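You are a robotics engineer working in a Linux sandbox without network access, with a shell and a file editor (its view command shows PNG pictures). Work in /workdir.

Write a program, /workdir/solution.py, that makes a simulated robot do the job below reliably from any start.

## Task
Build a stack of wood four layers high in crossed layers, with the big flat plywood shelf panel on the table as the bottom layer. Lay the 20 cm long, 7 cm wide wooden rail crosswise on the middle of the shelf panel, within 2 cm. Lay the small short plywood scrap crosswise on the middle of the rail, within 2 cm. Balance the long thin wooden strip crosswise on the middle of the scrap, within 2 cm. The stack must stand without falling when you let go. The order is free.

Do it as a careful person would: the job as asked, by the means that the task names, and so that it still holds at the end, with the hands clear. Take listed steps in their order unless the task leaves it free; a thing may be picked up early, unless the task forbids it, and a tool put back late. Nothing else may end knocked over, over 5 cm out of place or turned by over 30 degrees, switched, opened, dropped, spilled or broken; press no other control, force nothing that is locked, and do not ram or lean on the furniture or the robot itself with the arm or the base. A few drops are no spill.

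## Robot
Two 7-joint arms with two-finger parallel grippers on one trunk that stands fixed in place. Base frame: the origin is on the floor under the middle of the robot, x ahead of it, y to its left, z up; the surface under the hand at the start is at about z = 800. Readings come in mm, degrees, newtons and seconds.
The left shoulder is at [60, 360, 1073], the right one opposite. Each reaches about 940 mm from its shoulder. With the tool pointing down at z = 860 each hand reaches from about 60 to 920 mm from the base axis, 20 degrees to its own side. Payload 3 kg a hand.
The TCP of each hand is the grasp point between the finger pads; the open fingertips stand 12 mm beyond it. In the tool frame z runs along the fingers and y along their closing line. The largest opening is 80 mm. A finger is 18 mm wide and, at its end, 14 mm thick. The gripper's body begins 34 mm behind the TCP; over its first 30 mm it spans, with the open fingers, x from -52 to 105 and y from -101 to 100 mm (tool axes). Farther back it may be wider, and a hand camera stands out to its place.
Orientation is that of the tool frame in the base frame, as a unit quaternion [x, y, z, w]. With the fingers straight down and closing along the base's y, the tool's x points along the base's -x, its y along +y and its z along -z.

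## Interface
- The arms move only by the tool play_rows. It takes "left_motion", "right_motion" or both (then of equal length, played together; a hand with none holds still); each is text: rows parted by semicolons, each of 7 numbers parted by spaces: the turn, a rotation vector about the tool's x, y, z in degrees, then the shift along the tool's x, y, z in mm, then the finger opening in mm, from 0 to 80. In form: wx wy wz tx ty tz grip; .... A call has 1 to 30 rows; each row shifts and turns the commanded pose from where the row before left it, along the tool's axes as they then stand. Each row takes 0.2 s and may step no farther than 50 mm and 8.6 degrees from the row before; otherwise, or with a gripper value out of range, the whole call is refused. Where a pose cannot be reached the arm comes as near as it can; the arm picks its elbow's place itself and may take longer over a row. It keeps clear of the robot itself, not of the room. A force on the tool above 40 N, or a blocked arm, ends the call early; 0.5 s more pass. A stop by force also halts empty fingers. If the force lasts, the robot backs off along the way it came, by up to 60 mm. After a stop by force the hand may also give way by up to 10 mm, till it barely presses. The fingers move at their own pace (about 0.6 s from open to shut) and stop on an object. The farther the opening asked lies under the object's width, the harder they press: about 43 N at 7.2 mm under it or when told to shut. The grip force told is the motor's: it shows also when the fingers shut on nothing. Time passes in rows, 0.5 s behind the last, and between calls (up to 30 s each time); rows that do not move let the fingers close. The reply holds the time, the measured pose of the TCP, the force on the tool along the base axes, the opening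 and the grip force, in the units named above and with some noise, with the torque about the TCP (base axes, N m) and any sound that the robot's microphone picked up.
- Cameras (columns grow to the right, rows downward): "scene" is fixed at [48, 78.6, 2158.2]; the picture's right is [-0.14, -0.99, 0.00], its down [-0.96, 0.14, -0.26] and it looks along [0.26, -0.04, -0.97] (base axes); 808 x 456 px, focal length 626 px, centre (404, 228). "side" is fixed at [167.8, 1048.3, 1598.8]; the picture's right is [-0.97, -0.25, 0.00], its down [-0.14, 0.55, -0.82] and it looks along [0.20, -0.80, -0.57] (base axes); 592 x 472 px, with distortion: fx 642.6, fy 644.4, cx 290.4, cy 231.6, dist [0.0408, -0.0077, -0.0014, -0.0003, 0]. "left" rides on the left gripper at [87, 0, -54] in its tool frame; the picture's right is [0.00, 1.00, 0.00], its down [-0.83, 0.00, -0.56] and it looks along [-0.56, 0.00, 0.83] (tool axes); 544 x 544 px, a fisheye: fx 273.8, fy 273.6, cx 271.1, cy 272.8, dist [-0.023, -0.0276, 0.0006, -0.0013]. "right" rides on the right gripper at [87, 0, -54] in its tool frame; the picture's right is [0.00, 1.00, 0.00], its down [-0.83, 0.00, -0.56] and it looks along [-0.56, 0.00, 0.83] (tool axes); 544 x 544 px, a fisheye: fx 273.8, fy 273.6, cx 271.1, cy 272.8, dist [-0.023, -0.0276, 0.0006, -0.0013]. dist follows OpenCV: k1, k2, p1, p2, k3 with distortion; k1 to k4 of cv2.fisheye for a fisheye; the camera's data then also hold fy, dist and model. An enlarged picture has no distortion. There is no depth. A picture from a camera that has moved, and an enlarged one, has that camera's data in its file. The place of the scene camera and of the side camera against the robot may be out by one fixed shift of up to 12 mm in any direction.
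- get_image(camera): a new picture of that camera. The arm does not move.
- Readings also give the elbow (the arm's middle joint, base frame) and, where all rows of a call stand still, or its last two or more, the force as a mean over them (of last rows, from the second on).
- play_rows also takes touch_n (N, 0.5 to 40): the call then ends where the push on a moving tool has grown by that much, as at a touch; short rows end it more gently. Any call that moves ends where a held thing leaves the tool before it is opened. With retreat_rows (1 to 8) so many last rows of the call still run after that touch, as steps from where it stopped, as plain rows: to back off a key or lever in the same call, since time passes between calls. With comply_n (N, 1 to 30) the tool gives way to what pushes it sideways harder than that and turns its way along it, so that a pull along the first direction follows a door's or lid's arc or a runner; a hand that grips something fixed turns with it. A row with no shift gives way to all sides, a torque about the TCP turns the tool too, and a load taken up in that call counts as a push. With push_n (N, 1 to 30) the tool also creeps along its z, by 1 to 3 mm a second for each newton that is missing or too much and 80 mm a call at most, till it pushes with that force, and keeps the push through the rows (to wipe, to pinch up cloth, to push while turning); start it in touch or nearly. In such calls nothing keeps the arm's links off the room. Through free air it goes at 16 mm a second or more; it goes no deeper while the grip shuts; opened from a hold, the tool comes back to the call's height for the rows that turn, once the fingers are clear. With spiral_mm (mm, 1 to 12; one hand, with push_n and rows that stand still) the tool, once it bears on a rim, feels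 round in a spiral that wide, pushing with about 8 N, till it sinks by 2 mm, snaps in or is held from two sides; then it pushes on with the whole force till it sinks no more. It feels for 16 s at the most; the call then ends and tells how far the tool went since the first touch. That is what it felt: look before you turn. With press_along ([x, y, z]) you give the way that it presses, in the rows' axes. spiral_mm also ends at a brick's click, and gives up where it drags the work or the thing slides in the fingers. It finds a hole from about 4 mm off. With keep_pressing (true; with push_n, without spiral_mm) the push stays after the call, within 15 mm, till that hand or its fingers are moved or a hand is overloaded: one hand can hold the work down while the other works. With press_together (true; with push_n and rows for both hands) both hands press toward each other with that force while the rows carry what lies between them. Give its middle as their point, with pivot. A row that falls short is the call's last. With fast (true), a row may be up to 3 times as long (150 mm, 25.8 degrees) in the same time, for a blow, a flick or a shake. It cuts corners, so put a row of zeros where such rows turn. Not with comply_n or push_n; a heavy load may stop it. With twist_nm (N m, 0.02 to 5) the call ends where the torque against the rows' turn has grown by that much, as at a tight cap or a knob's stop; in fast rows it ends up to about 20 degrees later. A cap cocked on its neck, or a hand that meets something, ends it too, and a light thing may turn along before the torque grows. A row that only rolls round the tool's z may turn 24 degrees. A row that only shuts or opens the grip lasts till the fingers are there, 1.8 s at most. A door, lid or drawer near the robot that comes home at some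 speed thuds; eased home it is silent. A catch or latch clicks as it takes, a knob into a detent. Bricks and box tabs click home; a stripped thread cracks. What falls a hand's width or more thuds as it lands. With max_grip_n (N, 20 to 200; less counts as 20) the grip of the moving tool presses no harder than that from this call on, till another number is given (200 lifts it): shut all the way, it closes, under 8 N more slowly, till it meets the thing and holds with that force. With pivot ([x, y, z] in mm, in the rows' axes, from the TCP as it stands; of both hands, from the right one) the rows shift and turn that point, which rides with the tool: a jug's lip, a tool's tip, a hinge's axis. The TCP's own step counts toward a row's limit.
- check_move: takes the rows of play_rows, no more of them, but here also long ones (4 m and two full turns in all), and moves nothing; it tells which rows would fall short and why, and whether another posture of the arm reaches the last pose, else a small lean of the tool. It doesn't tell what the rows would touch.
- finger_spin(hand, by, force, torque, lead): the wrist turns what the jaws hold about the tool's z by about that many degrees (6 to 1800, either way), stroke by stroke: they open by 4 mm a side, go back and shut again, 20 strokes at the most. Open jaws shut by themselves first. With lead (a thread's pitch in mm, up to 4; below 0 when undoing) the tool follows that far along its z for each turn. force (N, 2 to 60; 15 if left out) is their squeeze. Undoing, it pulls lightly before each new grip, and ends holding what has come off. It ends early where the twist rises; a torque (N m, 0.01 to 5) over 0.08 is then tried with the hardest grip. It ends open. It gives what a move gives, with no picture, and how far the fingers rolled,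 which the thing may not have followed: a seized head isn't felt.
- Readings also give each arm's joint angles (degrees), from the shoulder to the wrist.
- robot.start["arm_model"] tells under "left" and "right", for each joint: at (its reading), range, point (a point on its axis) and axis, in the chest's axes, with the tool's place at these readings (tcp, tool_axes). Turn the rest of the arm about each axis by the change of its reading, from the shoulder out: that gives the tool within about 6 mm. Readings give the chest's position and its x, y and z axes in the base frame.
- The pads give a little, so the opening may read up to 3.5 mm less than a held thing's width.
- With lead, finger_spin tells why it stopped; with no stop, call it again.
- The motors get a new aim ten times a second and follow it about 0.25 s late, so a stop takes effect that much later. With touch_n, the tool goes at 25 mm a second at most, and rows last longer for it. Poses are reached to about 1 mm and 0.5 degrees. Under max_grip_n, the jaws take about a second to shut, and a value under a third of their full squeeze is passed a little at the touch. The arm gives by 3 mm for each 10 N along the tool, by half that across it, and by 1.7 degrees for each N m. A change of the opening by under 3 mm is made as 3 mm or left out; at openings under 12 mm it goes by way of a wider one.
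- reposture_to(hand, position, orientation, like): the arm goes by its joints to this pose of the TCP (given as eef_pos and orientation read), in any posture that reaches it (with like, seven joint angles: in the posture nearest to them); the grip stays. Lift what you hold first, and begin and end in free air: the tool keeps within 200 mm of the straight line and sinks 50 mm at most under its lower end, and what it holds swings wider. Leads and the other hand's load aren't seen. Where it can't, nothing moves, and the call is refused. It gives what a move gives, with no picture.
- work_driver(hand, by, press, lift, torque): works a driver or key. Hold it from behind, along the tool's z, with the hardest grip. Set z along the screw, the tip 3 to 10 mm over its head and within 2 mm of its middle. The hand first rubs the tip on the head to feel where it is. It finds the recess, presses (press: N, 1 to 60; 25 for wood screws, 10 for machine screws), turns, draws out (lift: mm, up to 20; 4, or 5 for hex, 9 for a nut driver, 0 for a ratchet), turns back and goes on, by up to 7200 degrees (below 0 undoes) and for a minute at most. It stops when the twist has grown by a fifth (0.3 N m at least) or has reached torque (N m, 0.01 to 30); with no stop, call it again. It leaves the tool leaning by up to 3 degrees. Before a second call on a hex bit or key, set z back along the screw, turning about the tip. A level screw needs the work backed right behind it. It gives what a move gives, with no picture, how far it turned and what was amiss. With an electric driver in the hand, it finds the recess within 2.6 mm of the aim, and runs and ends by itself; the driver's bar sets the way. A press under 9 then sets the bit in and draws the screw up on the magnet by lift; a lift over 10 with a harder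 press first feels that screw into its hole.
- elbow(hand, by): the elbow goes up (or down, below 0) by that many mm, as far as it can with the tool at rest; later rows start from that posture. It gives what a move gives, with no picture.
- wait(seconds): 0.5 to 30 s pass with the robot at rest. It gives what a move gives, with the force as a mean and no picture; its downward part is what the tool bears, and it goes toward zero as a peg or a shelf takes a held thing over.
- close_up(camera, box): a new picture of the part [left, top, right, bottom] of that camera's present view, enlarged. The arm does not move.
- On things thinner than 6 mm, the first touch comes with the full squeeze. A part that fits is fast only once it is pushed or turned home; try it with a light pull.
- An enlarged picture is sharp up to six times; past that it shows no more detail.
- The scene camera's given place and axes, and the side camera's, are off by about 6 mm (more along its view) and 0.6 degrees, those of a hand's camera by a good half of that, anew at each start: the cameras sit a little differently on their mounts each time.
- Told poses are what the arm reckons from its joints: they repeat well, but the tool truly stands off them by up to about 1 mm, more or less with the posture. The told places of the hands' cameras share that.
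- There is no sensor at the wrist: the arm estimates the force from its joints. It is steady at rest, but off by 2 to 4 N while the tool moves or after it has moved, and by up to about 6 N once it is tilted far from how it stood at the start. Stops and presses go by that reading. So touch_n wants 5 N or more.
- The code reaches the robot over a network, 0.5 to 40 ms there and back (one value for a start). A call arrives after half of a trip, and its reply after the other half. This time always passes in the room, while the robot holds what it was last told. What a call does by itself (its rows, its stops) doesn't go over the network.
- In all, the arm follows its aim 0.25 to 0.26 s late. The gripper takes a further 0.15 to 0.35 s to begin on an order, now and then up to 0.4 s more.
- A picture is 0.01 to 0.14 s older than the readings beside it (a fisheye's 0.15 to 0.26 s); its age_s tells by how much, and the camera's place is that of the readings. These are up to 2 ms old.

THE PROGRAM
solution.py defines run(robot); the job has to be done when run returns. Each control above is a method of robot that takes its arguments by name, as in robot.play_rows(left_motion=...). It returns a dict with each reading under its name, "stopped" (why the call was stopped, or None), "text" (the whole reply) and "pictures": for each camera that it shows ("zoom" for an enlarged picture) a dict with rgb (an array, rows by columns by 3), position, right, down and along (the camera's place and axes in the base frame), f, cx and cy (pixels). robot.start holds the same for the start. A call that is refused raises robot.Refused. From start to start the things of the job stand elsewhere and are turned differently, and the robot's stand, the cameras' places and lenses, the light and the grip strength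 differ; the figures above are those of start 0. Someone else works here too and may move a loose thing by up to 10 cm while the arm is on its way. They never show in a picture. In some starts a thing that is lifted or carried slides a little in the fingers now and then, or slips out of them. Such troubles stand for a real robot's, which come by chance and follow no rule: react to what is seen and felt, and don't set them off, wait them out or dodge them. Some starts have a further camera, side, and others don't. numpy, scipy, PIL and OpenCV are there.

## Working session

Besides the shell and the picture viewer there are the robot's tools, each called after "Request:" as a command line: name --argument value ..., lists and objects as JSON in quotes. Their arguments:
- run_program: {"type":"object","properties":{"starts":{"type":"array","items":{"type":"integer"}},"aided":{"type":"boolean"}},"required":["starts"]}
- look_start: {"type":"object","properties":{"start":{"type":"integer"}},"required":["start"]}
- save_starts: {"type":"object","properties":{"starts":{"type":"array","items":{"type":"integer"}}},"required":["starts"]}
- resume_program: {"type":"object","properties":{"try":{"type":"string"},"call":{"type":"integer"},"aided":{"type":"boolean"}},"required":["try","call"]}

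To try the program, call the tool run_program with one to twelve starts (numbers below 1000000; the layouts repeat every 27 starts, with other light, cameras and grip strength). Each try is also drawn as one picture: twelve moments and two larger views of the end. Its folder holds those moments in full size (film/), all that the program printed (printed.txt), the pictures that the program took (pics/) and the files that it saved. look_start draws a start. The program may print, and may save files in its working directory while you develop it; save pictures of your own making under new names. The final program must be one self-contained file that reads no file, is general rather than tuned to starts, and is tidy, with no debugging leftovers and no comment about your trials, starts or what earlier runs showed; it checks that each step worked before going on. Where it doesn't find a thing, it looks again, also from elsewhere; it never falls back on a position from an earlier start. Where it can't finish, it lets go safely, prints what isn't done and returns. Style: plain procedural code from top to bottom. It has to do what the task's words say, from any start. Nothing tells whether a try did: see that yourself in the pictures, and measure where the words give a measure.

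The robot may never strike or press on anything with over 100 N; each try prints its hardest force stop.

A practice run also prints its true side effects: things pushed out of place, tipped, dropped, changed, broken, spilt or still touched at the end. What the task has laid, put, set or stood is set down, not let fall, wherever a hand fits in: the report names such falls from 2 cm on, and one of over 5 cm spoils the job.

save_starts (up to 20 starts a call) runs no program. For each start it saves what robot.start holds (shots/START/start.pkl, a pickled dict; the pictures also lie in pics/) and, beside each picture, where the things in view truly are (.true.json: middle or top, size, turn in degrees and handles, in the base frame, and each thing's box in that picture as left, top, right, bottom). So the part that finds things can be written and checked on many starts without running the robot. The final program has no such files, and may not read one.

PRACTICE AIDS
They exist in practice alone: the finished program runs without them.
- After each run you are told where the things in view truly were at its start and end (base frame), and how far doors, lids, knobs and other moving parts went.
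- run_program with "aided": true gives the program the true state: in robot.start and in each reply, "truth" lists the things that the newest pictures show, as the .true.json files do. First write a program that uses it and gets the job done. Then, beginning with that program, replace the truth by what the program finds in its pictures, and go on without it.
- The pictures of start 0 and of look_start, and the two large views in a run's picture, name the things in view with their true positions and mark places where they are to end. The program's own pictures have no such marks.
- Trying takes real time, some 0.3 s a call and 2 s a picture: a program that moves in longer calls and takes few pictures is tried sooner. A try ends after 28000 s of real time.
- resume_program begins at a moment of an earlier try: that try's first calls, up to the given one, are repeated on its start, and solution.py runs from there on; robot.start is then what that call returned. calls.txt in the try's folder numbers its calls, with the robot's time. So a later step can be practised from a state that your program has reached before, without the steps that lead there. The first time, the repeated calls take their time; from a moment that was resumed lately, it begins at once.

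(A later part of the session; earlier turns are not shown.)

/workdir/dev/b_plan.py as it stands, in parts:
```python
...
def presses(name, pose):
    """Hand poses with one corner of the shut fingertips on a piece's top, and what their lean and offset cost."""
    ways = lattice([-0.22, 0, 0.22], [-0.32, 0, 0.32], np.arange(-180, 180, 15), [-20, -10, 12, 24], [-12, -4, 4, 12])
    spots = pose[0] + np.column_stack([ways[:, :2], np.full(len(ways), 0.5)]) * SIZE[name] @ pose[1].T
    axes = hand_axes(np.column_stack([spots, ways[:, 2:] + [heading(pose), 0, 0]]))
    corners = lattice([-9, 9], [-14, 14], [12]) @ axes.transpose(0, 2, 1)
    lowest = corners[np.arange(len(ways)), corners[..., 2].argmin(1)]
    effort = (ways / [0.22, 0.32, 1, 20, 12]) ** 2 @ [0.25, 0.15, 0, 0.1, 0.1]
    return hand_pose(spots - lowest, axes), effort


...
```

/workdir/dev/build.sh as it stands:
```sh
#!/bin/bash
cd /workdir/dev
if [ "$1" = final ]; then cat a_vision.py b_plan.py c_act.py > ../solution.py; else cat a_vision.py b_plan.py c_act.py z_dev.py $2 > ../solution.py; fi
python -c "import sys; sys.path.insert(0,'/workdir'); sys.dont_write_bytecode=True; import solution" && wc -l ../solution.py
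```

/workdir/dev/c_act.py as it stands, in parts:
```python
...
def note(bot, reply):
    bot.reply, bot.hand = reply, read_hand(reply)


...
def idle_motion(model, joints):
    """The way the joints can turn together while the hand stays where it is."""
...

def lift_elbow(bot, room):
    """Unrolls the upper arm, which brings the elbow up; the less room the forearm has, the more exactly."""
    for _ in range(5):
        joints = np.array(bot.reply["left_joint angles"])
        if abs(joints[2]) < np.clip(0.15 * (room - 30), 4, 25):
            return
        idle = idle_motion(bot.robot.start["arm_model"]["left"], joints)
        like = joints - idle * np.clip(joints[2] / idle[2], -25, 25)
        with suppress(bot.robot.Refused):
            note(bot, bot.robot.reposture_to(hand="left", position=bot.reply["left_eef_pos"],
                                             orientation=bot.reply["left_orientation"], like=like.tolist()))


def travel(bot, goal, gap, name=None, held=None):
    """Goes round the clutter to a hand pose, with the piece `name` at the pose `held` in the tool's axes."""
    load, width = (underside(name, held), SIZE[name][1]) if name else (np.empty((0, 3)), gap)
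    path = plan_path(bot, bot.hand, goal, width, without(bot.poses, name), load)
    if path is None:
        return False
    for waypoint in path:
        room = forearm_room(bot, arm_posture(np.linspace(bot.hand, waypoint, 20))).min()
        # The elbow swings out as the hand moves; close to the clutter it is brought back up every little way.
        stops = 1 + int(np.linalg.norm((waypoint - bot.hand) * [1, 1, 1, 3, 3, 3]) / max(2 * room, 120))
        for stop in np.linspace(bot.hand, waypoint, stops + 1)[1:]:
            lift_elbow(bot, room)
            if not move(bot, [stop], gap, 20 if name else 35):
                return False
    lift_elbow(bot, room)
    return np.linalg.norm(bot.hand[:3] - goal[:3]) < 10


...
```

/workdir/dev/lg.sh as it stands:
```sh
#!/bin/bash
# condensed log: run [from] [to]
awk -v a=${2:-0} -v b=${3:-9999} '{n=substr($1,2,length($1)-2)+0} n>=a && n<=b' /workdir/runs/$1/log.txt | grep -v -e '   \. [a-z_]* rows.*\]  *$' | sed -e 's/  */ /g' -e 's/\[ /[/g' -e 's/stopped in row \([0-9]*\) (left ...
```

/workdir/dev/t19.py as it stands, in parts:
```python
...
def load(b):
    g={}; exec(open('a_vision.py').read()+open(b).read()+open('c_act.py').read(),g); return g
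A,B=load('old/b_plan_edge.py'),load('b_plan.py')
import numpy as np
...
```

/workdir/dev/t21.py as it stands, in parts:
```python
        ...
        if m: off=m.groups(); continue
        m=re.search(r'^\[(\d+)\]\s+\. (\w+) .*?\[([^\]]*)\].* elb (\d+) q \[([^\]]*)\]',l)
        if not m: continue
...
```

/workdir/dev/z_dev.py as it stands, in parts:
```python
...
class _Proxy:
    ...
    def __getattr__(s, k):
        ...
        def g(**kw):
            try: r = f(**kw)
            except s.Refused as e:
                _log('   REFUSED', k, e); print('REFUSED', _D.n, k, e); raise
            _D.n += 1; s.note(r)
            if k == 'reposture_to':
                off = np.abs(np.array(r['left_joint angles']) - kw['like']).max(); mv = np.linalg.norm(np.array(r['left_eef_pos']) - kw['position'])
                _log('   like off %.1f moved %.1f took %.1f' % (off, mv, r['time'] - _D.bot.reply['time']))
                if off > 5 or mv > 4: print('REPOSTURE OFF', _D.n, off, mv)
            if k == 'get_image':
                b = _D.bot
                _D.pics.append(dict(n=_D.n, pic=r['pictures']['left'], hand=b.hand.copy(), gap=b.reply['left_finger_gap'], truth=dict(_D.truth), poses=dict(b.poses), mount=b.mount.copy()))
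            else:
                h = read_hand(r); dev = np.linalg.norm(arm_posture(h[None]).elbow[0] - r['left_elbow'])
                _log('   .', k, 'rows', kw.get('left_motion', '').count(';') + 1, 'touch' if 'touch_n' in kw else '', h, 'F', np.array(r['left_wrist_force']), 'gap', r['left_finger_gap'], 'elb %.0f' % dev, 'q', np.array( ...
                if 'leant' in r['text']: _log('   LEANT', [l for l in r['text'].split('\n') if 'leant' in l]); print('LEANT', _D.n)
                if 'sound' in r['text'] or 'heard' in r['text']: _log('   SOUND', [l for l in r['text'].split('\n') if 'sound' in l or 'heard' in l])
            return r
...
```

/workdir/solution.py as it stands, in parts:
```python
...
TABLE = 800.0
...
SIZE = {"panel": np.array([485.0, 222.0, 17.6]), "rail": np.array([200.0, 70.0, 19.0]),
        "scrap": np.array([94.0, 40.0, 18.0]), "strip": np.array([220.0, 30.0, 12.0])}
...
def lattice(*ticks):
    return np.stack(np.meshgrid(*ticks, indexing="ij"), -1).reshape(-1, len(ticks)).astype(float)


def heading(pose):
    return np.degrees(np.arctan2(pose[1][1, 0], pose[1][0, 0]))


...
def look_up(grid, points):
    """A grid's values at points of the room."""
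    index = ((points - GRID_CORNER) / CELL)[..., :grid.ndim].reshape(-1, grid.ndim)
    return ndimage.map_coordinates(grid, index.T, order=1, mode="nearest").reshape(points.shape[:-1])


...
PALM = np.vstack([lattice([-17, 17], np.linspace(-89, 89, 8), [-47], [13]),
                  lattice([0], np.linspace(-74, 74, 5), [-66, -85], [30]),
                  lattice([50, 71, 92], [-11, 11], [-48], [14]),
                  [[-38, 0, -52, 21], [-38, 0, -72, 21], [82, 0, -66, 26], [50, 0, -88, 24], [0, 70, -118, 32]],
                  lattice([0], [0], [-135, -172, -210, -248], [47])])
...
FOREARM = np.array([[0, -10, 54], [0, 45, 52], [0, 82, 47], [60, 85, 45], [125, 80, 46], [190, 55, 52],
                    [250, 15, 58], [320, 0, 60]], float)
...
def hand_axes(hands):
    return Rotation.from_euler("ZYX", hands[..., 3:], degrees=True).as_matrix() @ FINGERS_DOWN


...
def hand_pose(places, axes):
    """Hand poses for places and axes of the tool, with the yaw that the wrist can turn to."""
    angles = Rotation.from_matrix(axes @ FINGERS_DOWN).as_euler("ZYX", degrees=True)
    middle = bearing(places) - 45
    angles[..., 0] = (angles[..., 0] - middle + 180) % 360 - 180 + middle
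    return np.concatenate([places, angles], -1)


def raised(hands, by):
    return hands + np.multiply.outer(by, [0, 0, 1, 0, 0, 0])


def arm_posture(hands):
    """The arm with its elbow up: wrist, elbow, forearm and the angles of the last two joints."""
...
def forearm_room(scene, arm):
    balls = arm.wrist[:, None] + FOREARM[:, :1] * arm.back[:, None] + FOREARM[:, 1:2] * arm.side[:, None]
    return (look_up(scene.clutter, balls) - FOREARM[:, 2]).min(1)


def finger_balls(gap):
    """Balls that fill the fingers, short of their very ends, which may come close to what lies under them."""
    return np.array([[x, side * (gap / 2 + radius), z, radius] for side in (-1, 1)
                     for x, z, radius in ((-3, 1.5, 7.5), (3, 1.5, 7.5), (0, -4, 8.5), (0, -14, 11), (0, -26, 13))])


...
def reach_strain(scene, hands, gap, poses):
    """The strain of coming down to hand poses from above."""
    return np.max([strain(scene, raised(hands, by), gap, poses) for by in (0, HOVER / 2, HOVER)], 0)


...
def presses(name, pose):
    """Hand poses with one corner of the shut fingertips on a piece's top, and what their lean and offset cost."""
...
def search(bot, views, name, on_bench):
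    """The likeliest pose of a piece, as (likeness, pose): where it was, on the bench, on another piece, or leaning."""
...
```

```bash
cd /workdir/dev && python - <<'E'
s=open('c_act.py').read()
a=s.index('def lift_elbow'); b=s.index('def travel')
s=s[:a]+'''def lift_elbow(bot, room):
    """Unrolls the upper arm, which brings the elbow up; the less room the forearm has, the more exactly."""
    joints, last_roll = np.array(bot.reply["left_joint angles"]), np.inf
    while np.clip(0.15 * (room - 30), 4, 25) < abs(joints[2]) < last_roll - 2:
        idle = idle_motion(bot.robot.start["arm_model"]["left"], joints)
        like = joints - idle * np.clip(joints[2] / idle[2], -25, 25)
        with suppress(bot.robot.Refused):
            note(bot, bot.robot.reposture_to(hand="left", position=bot.reply["left_eef_pos"],
                                             orientation=bot.reply["left_orientation"], like=like.tolist()))
        joints, last_roll = np.array(bot.reply["left_joint angles"]), abs(joints[2])


'''+s[b:]
open('c_act.py','w').write(s)
z=open('z_dev.py').read()
z=z.replace("if off > 5 or mv > 4:","if off > 20 or mv > 4:")
open('z_dev.py','w').write(z)
E
for r in 031_start156 031_start2; do echo $r; ./lg.sh $r 29 125 200 | grep -v -e 'like off' -e lift_elbow -e '   \. ' -e ' \. '; done
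```

```text
031_start156
[34] confirm rail 0.10 [319.8 160. 809.5] err(-33.2 -64.0 0.5 2.0)
[38] confirm rail 0.06 [319.8 160. 809.5] err(-33.2 -64.0 0.5 2.0)
[38] inspect False
[94] confirm panel 0.99 [359.8 -169.7 808.8] err(-0.2 0.3 -0.2 -0.0) | rail 0.13 [319.8 160. 809.5] err(-33.2 -64.0 0.5 2.0) | scrap 0.99 [669.9 311.3 809. ] err(-0.1 0.3 0.0 -0.6) | strip 0.95 [453.6
[94] candidates rail views 4 base 800 0.98[353 224 810] 0.51[352 206 810] 0.07 0.04 0.10
[94] candidates rail views 4 base 800 0.15
[94] survey True mount [1.2, 0.2, -2.7, 0.26, -0.02, -0.04] panel [359.8 -169.9 808.8] 90 err(-0.2 0.1 -0.2 -0.0) | scrap [669.9 311.7 809. ] -0 err(-0.1 0.7 0.0 -0.1) | strip [453.8 349.7 806. ] 0 er
[94] plan_step rail cost 0.07 strain 0.00 [352.7 224.6 816.1 -1.7 8. -0. ] shift None
[100] confirm rail 1.00 [352. 225.1 809.5] err(-1.0 1.1 0.5 0.2)
[100] plan_step rail cost 0.02 strain 0.00 [352. 225.1 816.1 -1.8 8. 0. ] shift None
[104] take held [-0.6 0.1 6.7]
[108] laying_pose held [-0.6 0.1 6.7] pitch 8.0; change [0.4 -0.1 0.1 -0.1 0. -0.3]
[108] aim True true held-expected [-2.1 0.8 0. ] tilt 0
[116] confirm panel 1.00 [358.5 -169.9 808.8] err(-1.5 0.1 -0.2 -0.1) | rail 1.00 [360.3 -170.6 827.1] err(-1.7 -0.6 0.1 -0.1)
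[116] inspect True
[116] carry True
[116] plan_step scrap cost 1.55 strain 1.29 [642.8 312.4 833.2 -45.1 -20. -4. ] shift [-29.7 29.7 0. ]
031_start2
[44] confirm rail 0.37 [411.4 322.9 809.5] err(12.4 72.9 0.5 4.0) | strip 1.00 [520.6 417.5 806. ] err(-1.4 0.5 0.0 -0.1)
[50] confirm rail 0.18 [411.4 322.9 809.5] err(12.4 72.9 0.5 4.0)
[50] inspect False
[102] confirm panel 0.99 [408. -120.7 808.8] err(-2.0 -0.7 -0.2 -0.1) | rail 0.14 [411.4 322.9 809.5] err(12.4 72.9 0.5 4.0) | scrap 0.97 [637.2 302.4 809. ] err(-1.8 -1.6 0.0 -0.1) | strip 0.88 [520.
[102] candidates rail views 4 base 800 0.99[397 248 810] 0.45 0.02 0.03 0.02 0.26
[102] candidates rail views 4 base 800 0.24
[102] survey True mount [-0.1, 1.35, 6.06, 0.01, 0.26, 0.11] panel [408.2 -120.7 808.8] 90 err(-1.8 -0.7 -0.2 -0.1) | scrap [637.2 302.5 809. ] 0 err(-1.8 -1.5 0.0 0.1) | strip [520.5 415.9 806. ] -0 
[102] plan_step rail cost 0.07 strain 0.00 [397.6 248.5 816.1 -3.7 8. 0. ] shift None
[111] confirm rail 1.00 [398.3 248.9 809.5] err(-0.7 -1.1 0.5 0.3)
[111] plan_step rail cost 0.02 strain 0.00 [398.3 248.9 816.1 -3.7 8. 0. ] shift None
[115] take held [-0.7 0.5 6. ]
[119] laying_pose held [-0.7 0.5 6. ] pitch 8.0; change [0.1 -0.4 -0.6 0.2 0. -0.1]
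[119] aim True true held-expected [-0.9 -0.6 -0.7] tilt 0
```

```bash
cd /workdir/dev && cat > t22.py <<'E'
# true forearm room (measured elbow) against the planned one, at each reading
import re,glob,sys,pickle; sys.path.insert(0,'/workdir'); sys.dont_write_bytecode=True
from solution import *
for f in sorted(sum((glob.glob('/workdir/runs/%s*/log.txt'%a) for a in sys.argv[1:]),[])):
    d=pickle.load(open(f.replace('log.txt','dev.pkl'),'rb'))
    if not d['maps']: continue
    sc=SimpleNamespace(clutter=d['maps'][0][0].astype('f4')); out=[]
    for l in open(f):
        m=re.search(r'^\[(\d+)\]\s+\. (\w+) .*?\[([^\]]*)\].* elb (\d+) q \[([^\]]*)\]',l)
        if not m: continue
        h=np.array(m.group(3).split(),float); room=forearm_room(sc,arm_posture(h[None]))[0]
        if h[2]<1100: out.append((round(room-0.5*int(m.group(4))),round(room),int(m.group(4)),int(m.group(1))))
    print(f.split('/')[-2],'(net, room, swing, call):',sorted(out)[:4],'max swing',max(o[2] for o in out))
E
./build.sh; python t22.py 030 031
```

```text
1253 ../solution.py
030_start144 (net, room, swing, call): [(37, 48, 23, 67), (42, 44, 4, 61), (44, 46, 3, 63), (45, 46, 3, 66)] max swing 93
030_start21 (net, room, swing, call): [(9, 35, 53, 53), (16, 17, 2, 59), (19, 20, 1, 58), (30, 35, 10, 54)] max swing 73
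030_start25 (net, room, swing, call): [(-32, 31, 126, 66), (19, 71, 104, 67), (21, 29, 16, 106), (25, 26, 2, 110)] max swing 126
030_start3 (net, room, swing, call): [(40, 58, 36, 85), (41, 45, 7, 49), (42, 45, 7, 51), (42, 60, 35, 84)] max swing 101
030_start4 (net, room, swing, call): [(18, 47, 59, 61), (36, 48, 24, 62), (47, 48, 2, 63), (48, 49, 2, 65)] max swing 64
030_start8 (net, room, swing, call): [(28, 60, 63, 49), (31, 32, 1, 54), (32, 33, 1, 52), (32, 45, 26, 66)] max swing 91
030_start9 (net, room, swing, call): [(34, 44, 21, 60), (43, 44, 3, 61), (43, 45, 3, 63), (45, 47, 4, 66)] max swing 83
031_start156 (net, room, swing, call): [(18, 21, 6, 133), (20, 22, 5, 132), (33, 33, 1, 131), (34, 35, 1, 129)] max swing 25
031_start166 (net, room, swing, call): [(45, 49, 8, 74), (50, 54, 8, 76), (52, 56, 8, 79), (56, 57, 2, 73)] max swing 28
031_start179 (net, room, swing, call): [(53, 55, 4, 69), (53, 58, 10, 63), (55, 57, 3, 68), (56, 57, 3, 67)] max swing 36
031_start2 (net, room, swing, call): [(36, 41, 9, 147), (39, 39, 1, 153), (40, 41, 1, 148), (41, 41, 0, 150)] max swing 84
031_start21 (net, room, swing, call): [(14, 18, 7, 63), (15, 18, 6, 62), (27, 28, 2, 61), (28, 29, 1, 59)] max swing 33
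031_start25 (net, room, swing, call): [(24, 29, 10, 76), (25, 30, 10, 78), (39, 43, 8, 79), (41, 44, 7, 80)] max swing 55
```

```bash
cd /workdir/dev && cat > t23.py <<'E'
import re,glob,sys,pickle; sys.path.insert(0,'/workdir'); sys.dont_write_bytecode=True
from solution import *
d=pickle.load(open('/workdir/runs/%s/dev.pkl'%sys.argv[1],'rb'))
sc=SimpleNamespace(clutter=d['maps'][0][0].astype('f4'),bench=d['maps'][0][1])
P=[p for p in d['pics'] if len(p['poses'])==4][-1]['poses']; P0=[p for p in d['pics'] if len(p['poses'])==4][0]['poses']
pose=P0['scrap']; others={'panel':P['panel'],'strip':P0['strip']}
def parts(h):
    out=[]
    for by in (0,22,45):
        hands=raised(h[None],by); arm=arm_posture(hands); balls=np.vstack([PALM,finger_balls(0)])
        pts=hands[:,None,:3]+balls[:,:3]@arm.axes.transpose(0,2,1); tc=look_up(sc.clutter,pts)-balls[:,3]
        fb=arm.wrist[:, None] + FOREARM[:, :1] * arm.back[:, None] + FOREARM[:, 1:2] * arm.side[:, None]
        r=(look_up(sc.clutter,fb)-FOREARM[:,2])[0]
        out.append('body %.0f(%d) fore %.0f(%d) tab %.0f bend %.0f'%(tc[0,:len(PALM)].min(),tc[0,:len(PALM)].argmin(),r.min(),r.argmin(),(pts[0,:len(PALM),2]-balls[:len(PALM),3]-TABLE).min(),arm.bend[0]))
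    return ' | '.join(out)
hands,effort=presses('scrap',pose)
hard=reach_strain(sc,hands,0,others)
for k in np.argsort(hard+effort)[:6]: print(hands[k],'%.2f %.2f'%(hard[k],effort[k]),parts(hands[k]))
print()
for k in np.argsort(hard)[:6]: print(hands[k],'%.2f %.2f'%(hard[k],effort[k]),parts(hands[k]))
print('wider')
ways = lattice([-0.3, 0, 0.3], [-0.32, 0, 0.32], np.arange(-180, 180, 15), [-35,-28,-20, -10, 12, 24,32,40], [-18,-12, -4, 4, 12,18])
spots = pose[0] + np.column_stack([ways[:, :2], np.full(len(ways), 0.5)]) * SIZE['scrap'] @ pose[1].T
axes = hand_axes(np.column_stack([spots, ways[:, 2:] + [heading(pose), 0, 0]]))
corners = lattice([-9, 9], [-14, 14], [12]) @ axes.transpose(0, 2, 1)
lowest = corners[np.arange(len(ways)), corners[..., 2].argmin(1)]
hands=hand_pose(spots - lowest, axes); hard=reach_strain(sc,hands,0,others)
for k in np.argsort(hard)[:8]: print(hands[k],'%.2f'%(hard[k]),parts(hands[k]))
E
python t23.py 031_start21; echo; python t23.py 031_start25
```

```text
[649.6 309.  833.2 -43.7 -20.   -4. ] 2.03 0.51 body 26(32) fore 13(2) tab 32 bend 19 | body 28(32) fore 16(2) tab 54 bend 21 | body 25(32) fore 24(2) tab 77 bend 23
[667.8 328.  833.2 -43.7 -20.    4. ] 2.83 0.51 body 27(32) fore 14(2) tab 32 bend 11 | body 26(32) fore 16(2) tab 54 bend 13 | body 25(32) fore 19(2) tab 77 bend 15
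[665.6 330.9 833.2 -28.7 -20.    4. ] 3.05 0.51 body 31(32) fore 29(2) tab 32 bend 6 | body 26(17) fore 24(2) tab 54 bend 8 | body 14(17) fore 23(2) tab 77 bend 11
[686.3 331.4 833.2 -28.7 -20.    4. ] 3.50 0.26 body 23(32) fore 16(2) tab 32 bend 8 | body 19(17) fore 17(2) tab 54 bend 10 | body 6(17) fore 14(2) tab 77 bend 12
[646.7 311.  833.2 -58.7 -20.   -4. ] 3.27 0.51 body 27(7) fore 6(2) tab 32 bend 26 | body 29(7) fore 16(2) tab 54 bend 28 | body 25(33) fore 30(2) tab 77 bend 31
[665.9 318.1 833.2 -28.7 -20.    4. ] 3.50 0.36 body 22(32) fore 24(2) tab 32 bend 5 | body 17(38) fore 20(2) tab 54 bend 8 | body 6(17) fore 18(2) tab 77 bend 10

[649.6 309.  833.2 -43.7 -20.   -4. ] 2.03 0.51 body 26(32) fore 13(2) tab 32 bend 19 | body 28(32) fore 16(2) tab 54 bend 21 | body 25(32) fore 24(2) tab 77 bend 23
[667.8 328.  833.2 -43.7 -20.    4. ] 2.83 0.51 body 27(32) fore 14(2) tab 32 bend 11 | body 26(32) fore 16(2) tab 54 bend 13 | body 25(32) fore 19(2) tab 77 bend 15
[665.6 330.9 833.2 -28.7 -20.    4. ] 3.05 0.51 body 31(32) fore 29(2) tab 32 bend 6 | body 26(17) fore 24(2) tab 54 bend 8 | body 14(17) fore 23(2) tab 77 bend 11
[646.7 311.  833.2 -58.7 -20.   -4. ] 3.27 0.51 body 27(7) fore 6(2) tab 32 bend 26 | body 29(7) fore 16(2) tab 54 bend 28 | body 25(33) fore 30(2) tab 77 bend 31
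[653.  307.9 833.2 -28.7 -20.   -4. ] 3.45 0.51 body 25(32) fore 9(2) tab 32 bend 12 | body 21(17) fore 7(2) tab 54 bend 14 | body 13(16) fore 13(2) tab 77 bend 17
[686.3 331.4 833.2 -28.7 -20.    4. ] 3.50 0.26 body 23(32) fore 16(2) tab 32 bend 8 | body 19(17) fore 17(2) tab 54 bend 10 | body 6(17) fore 14(2) tab 77 bend 12
wider
[638.4 318.9 835.8 121.3  40.   18. ] 0.69 body 17(30) fore 39(2) tab 25 bend 44 | body 17(30) fore 45(2) tab 47 bend 46 | body 10(31) fore 55(2) tab 70 bend 48
[658.4 322.  835.8  76.3  40.  -18. ] 0.74 body 11(8) fore 38(2) tab 25 bend 38 | body 11(8) fore 43(2) tab 47 bend 40 | body 9(30) fore 52(2) tab 70 bend 42
[635.3 318.8 833.7 106.3  40.    4. ] 0.89 body 28(30) fore 30(2) tab 28 bend 37 | body 18(30) fore 37(2) tab 50 bend 39 | body 8(30) fore 49(2) tab 73 bend 41
[657.8 324.6 835.8  91.3  40.  -18. ] 0.94 body 29(30) fore 37(2) tab 25 bend 23 | body 18(30) fore 41(2) tab 47 bend 25 | body 7(30) fore 51(2) tab 70 bend 27
[638.1 321.5 835.8 106.3  40.   18. ] 0.94 body 19(8) fore 39(2) tab 25 bend 58 | body 14(8) fore 43(2) tab 47 bend 60 | body 7(31) fore 53(2) tab 70 bend 62
[659.4 323.9 835.   91.3  40.  -12. ] 0.97 body 21(8) fore 31(2) tab 29 bend 31 | body 17(30) fore 37(2) tab 51 bend 33 | body 7(30) fore 47(2) tab 74 bend 35
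[660.5 326.2 833.7 106.3  40.   -4. ] 1.00 body 17(30) fore 27(2) tab 28 bend 28 | body 17(30) fore 33(2) tab 50 bend 30 | body 7(31) fore 43(2) tab 73 bend 32
[635.1 322.3 833.7  91.3  40.    4. ] 1.02 body 14(8) fore 30(2) tab 28 bend 50 | body 16(8) fore 36(2) tab 50 bend 52 | body 7(30) fore 47(2) tab 73 bend 54

[707.  380.7 834.  -29.3 -10.   12. ] 0.49 0.53 body 21(40) fore 44(2) tab 45 bend 18 | body 23(33) fore 37(2) tab 67 bend 20 | body 20(17) fore 31(2) tab 90 bend 22
[703.3 374.7 833.5  75.7  24.    4. ] 0.96 0.31 body 17(30) fore 25(2) tab 44 bend 60 | body 14(8) fore 30(2) tab 66 bend 62 | body 14(8) fore 42(2) tab 89 bend 64
[707.2 367.9 834.  -29.3 -10.   12. ] 1.02 0.38 body 9(40) fore 43(1) tab 45 bend 18 | body 11(39) fore 35(1) tab 67 bend 20 | body 10(32) fore 31(2) tab 90 bend 22
[708.4 377.7 834.  -44.3 -10.   12. ] 1.04 0.53 body 21(32) fore 34(2) tab 45 bend 16 | body 21(32) fore 28(2) tab 67 bend 18 | body 18(32) fore 23(2) tab 90 bend 20
[684.9 371.7 835.   90.7  24.   12. ] 1.07 0.64 body 14(30) fore 25(2) tab 40 bend 61 | body 15(30) fore 31(2) tab 62 bend 63 | body 15(30) fore 44(2) tab 85 bend 66
[705.6 370.7 834.8 -89.3 -20.  -12. ] 1.48 0.35 body 26(32) fore 17(2) tab 31 bend 62 | body 26(33) fore 24(2) tab 53 bend 64 | body 22(32) fore 36(2) tab 76 bend 66

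[707.  380.7 834.  -29.3 -10.   12. ] 0.49 0.53 body 21(40) fore 44(2) tab 45 bend 18 | body 23(33) fore 37(2) tab 67 bend 20 | body 20(17) fore 31(2) tab 90 bend 22
[703.3 374.7 833.5  75.7  24.    4. ] 0.96 0.31 body 17(30) fore 25(2) tab 44 bend 60 | body 14(8) fore 30(2) tab 66 bend 62 | body 14(8) fore 42(2) tab 89 bend 64
[707.2 367.9 834.  -29.3 -10.   12. ] 1.02 0.38 body 9(40) fore 43(1) tab 45 bend 18 | body 11(39) fore 35(1) tab 67 bend 20 | body 10(32) fore 31(2) tab 90 bend 22
[708.4 377.7 834.  -44.3 -10.   12. ] 1.04 0.53 body 21(32) fore 34(2) tab 45 bend 16 | body 21(32) fore 28(2) tab 67 bend 18 | body 18(32) fore 23(2) tab 90 bend 20
[684.9 371.7 835.   90.7  24.   12. ] 1.07 0.64 body 14(30) fore 25(2) tab 40 bend 61 | body 15(30) fore 31(2) tab 62 bend 63 | body 15(30) fore 44(2) tab 85 bend 66
[684.6 374.6 835.   75.7  24.   12. ] 1.28 0.64 body 14(8) fore 22(2) tab 40 bend 68 | body 14(8) fore 29(2) tab 62 bend 70 | body 10(8) fore 41(2) tab 85 bend 73
wider
[698.1 377.3 835.8  90.7  40.  -18. ] 0.00 body 40(30) fore 80(2) tab 25 bend 31 | body 39(30) fore 81(2) tab 47 bend 33 | body 40(30) fore 86(2) tab 70 bend 35
[675.5 371.8 833.7 105.7  40.    4. ] 0.00 body 34(30) fore 75(2) tab 28 bend 45 | body 33(30) fore 78(2) tab 50 bend 47 | body 34(30) fore 85(2) tab 73 bend 49
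[677.3 376.4 835.   90.7  40.   12. ] 0.00 body 34(30) fore 72(2) tab 29 bend 70 | body 34(30) fore 84(2) tab 51 bend 71 | body 34(30) fore 97(2) tab 74 bend 73
[676.1 378.6 833.7  75.7  40.    4. ] 0.00 body 37(8) fore 68(2) tab 28 bend 70 | body 35(8) fore 80(2) tab 50 bend 72 | body 30(8) fore 94(2) tab 73 bend 74
[699.7 376.6 835.   90.7  40.  -12. ] 0.00 body 34(30) fore 79(2) tab 29 bend 39 | body 33(30) fore 81(2) tab 51 bend 41 | body 34(30) fore 86(2) tab 74 bend 43
[698.6 374.7 835.8  75.7  40.  -18. ] 0.00 body 48(30) fore 89(2) tab 25 bend 46 | body 47(30) fore 90(2) tab 47 bend 48 | body 47(30) fore 96(2) tab 70 bend 50
[701.6 372.1 833.7  75.7  40.   -4. ] 0.00 body 32(30) fore 67(2) tab 28 bend 63 | body 32(30) fore 79(2) tab 50 bend 65 | body 32(30) fore 92(2) tab 73 bend 67
[700.  373.6 835.   75.7  40.  -12. ] 0.00 body 41(30) fore 81(2) tab 29 bend 53 | body 41(30) fore 88(2) tab 51 bend 55 | body 41(30) fore 94(2) tab 74 bend 57
```

```bash
cd /workdir/dev && cat t19.py; cp b_plan.py old/b_plan_corner.py; python - <<'E'
s=open('b_plan.py').read()
old='''    ways = lattice([-0.22, 0, 0.22], [-0.32, 0, 0.32], np.arange(-180, 180, 15), [-20, -10, 12, 24], [-12, -4, 4, 12])
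'''
new='''    pitches, rolls = [-20, -10, 12, 24, 38], [-12, -4, 4, 12]
    ways = lattice([-0.22, 0, 0.22], [-0.32, 0, 0.32], np.arange(-180, 180, 15), pitches, rolls)
'''
assert old in s
open('b_plan.py','w').write(s.replace(old,new))
E
./build.sh
```

```text
import pickle,sys,glob,time,re
def load(b):
    g={}; exec(open('a_vision.py').read()+open(b).read()+open('c_act.py').read(),g); return g
A,B=load('old/b_plan_edge.py'),load('b_plan.py')
import numpy as np
from types import SimpleNamespace
np.set_printoptions(precision=0,suppress=True,linewidth=200)
seen=set()
for f in sorted(glob.glob('../runs/*/dev.pkl'),reverse=True):
    st=int(re.search(r'start(\d+)',f).group(1))
    if st%27 in seen: continue
    try: D=pickle.load(open(f,'rb')); c,b=D['maps'][0]
    except Exception: continue
    e=[p for p in D['pics'][12:] if len(p['poses'])==4]
    if not e or c.shape!=A['GRID_SHAPE']: continue
    seen.add(st%27); e=e[0]
    poses=dict(e['poses'])
    for n in ('rail','scrap','strip'):
        sc=SimpleNamespace(clutter=c.astype('f4'),bench=b,poses=poses,random=np.random.default_rng(0))
        goal=A['goal_of'](n,poses); out=[]
        for G in (A,B):
            p=G['plan_step'](sc,n,goal,np.array([500,250,1000,0,0,0.]),G['LAYERS'][G['LAYERS'].index(n):])
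            out.append('NONE' if p is None else None if p.shift is None else '%s cost %.2f strain %.2f %s %s'%(p.name,p.cost,p.strain,p.hand,p.shift[:2]))
        if any(out): print('L',st%27,n,'| old',out[0],'| new',out[1],flush=True)
        poses={**poses,n:goal}
print(sorted(seen))
1254 ../solution.py
```

```bash
cd /workdir/dev && sed -i 's#old/b_plan_edge.py#old/b_plan_corner.py#' t19.py && time python t19.py
```

```text
L 25 rail | old rail cost 0.49 strain 0.00 [472. 290. 834. -30.  12.  -4.] [-39. -16.] | new rail cost 0.49 strain 0.00 [485. 312. 834. -30.  12.   4.] [-39. -16.]
L 25 scrap | old scrap cost 1.21 strain 0.65 [707. 381. 834. -29. -10.  12.] [-60.   0.] | new scrap cost 0.87 strain 0.01 [704. 378. 834.  76.  38.   4.] [-80.   0.]
L 21 scrap | old scrap cost 1.96 strain 1.57 [642. 312. 833. -45. -20.  -4.] [-55. -23.] | new scrap cost 1.79 strain 0.93 [636. 322. 834. 105.  38.   4.] [-55. -23.]
L 2 scrap | old scrap cost 1.01 strain 0.35 [607. 305. 833. -60. -20.  -4.] [ 0. 42.] | new scrap cost 0.99 strain 0.03 [604. 313. 834. 105.  38.   4.] [ 0. 42.]
L 17 scrap | old scrap cost 0.59 strain 0.16 [573. 279. 832.  15. -10.   4.] [16. 39.] | new scrap cost 0.59 strain 0.16 [573. 279. 832.  15. -10.   4.] [16. 39.]
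L 4 rail | old rail cost 0.39 strain 0.00 [419. 309. 834.   0.  12.   4.] [ 6. 15.] | new rail cost 0.39 strain 0.00 [419. 309. 834.   0.  12.   4.] [ 6. 15.]
L 9 rail | old rail cost 0.37 strain 0.00 [360. 166. 834.  -0.  12.  -4.] [3. 7.] | new rail cost 0.37 strain 0.00 [360. 166. 834.  -0.  12.  -4.] [3. 7.]
L 8 scrap | old scrap cost 0.99 strain 0.31 [748. 433. 834. -30. -10.  12.] [-60.   0.] | new scrap cost 0.80 strain 0.07 [744. 415. 834.  90.  38.   4.] [-60.   0.]
L 3 scrap | old scrap cost 0.77 strain 0.04 [717. 363. 832. -30. -10.   4.] [-60.   0.] | new scrap cost 0.77 strain 0.04 [717. 363. 832. -30. -10.   4.] [-60.   0.]
L 3 strip | old strip cost 0.60 strain 0.00 [ 528.  244.  827. -105.  -20.   -4.] [-31.  74.] | new strip cost 0.60 strain 0.00 [ 528.  244.  827. -105.  -20.   -4.] [-31.  74.]
L 23 scrap | old scrap cost 0.56 strain 0.00 [565. 244. 832. -60. -10.  -4.] [23. 55.] | new scrap cost 0.56 strain 0.00 [565. 244. 832. -60. -10.  -4.] [23. 55.]
L 11 strip | old strip cost 0.51 strain 0.00 [482. 281. 827. -45.  12.   4.] [23. 55.] | new strip cost 0.51 strain 0.00 [482. 281. 827. -45.  12.   4.] [23. 55.]
L 7 strip | old strip cost 0.56 strain 0.03 [ 520.  295.  826. -105.  -10.   -4.] [31. 74.] | new strip cost 0.56 strain 0.03 [ 520.  295.  826. -105.  -10.   -4.] [31. 74.]
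L 10 rail | old rail cost 0.38 strain 0.00 [356. 190. 834.  -0.  12.   4.] [0. 8.] | new rail cost 0.38 strain 0.00 [356. 164. 834.  -0.  12.  -4.] [0. 8.]
L 13 scrap | old scrap cost 0.84 strain 0.14 [525. 290. 832. -75. -10.  -4.] [-105.    0.] | new scrap cost 0.84 strain 0.14 [525. 290. 832. -75. -10.  -4.] [-105.    0.]
L 0 rail | old rail cost 0.37 strain 0.00 [299. 116. 834.  -0.  12.  -4.] [6. 6.] | new rail cost 0.37 strain 0.00 [299. 116. 834.  -0.  12.  -4.] [6. 6.]
L 0 scrap | old scrap cost 0.95 strain 0.42 [655. 341. 832. -45. -10.   4.] [-55.  23.] | new scrap cost 0.95 strain 0.42 [655. 341. 832. -45. -10.   4.] [-55.  23.]
[0, 1, 2, 3, 4, 5, 6, 7, 8, 9, 10, 11, 13, 14, 15, 16, 17, 19, 20, 21, 22, 23, 25, 26]
real	0m37.937s
user	0m42.233s
sys	0m0.804s
```

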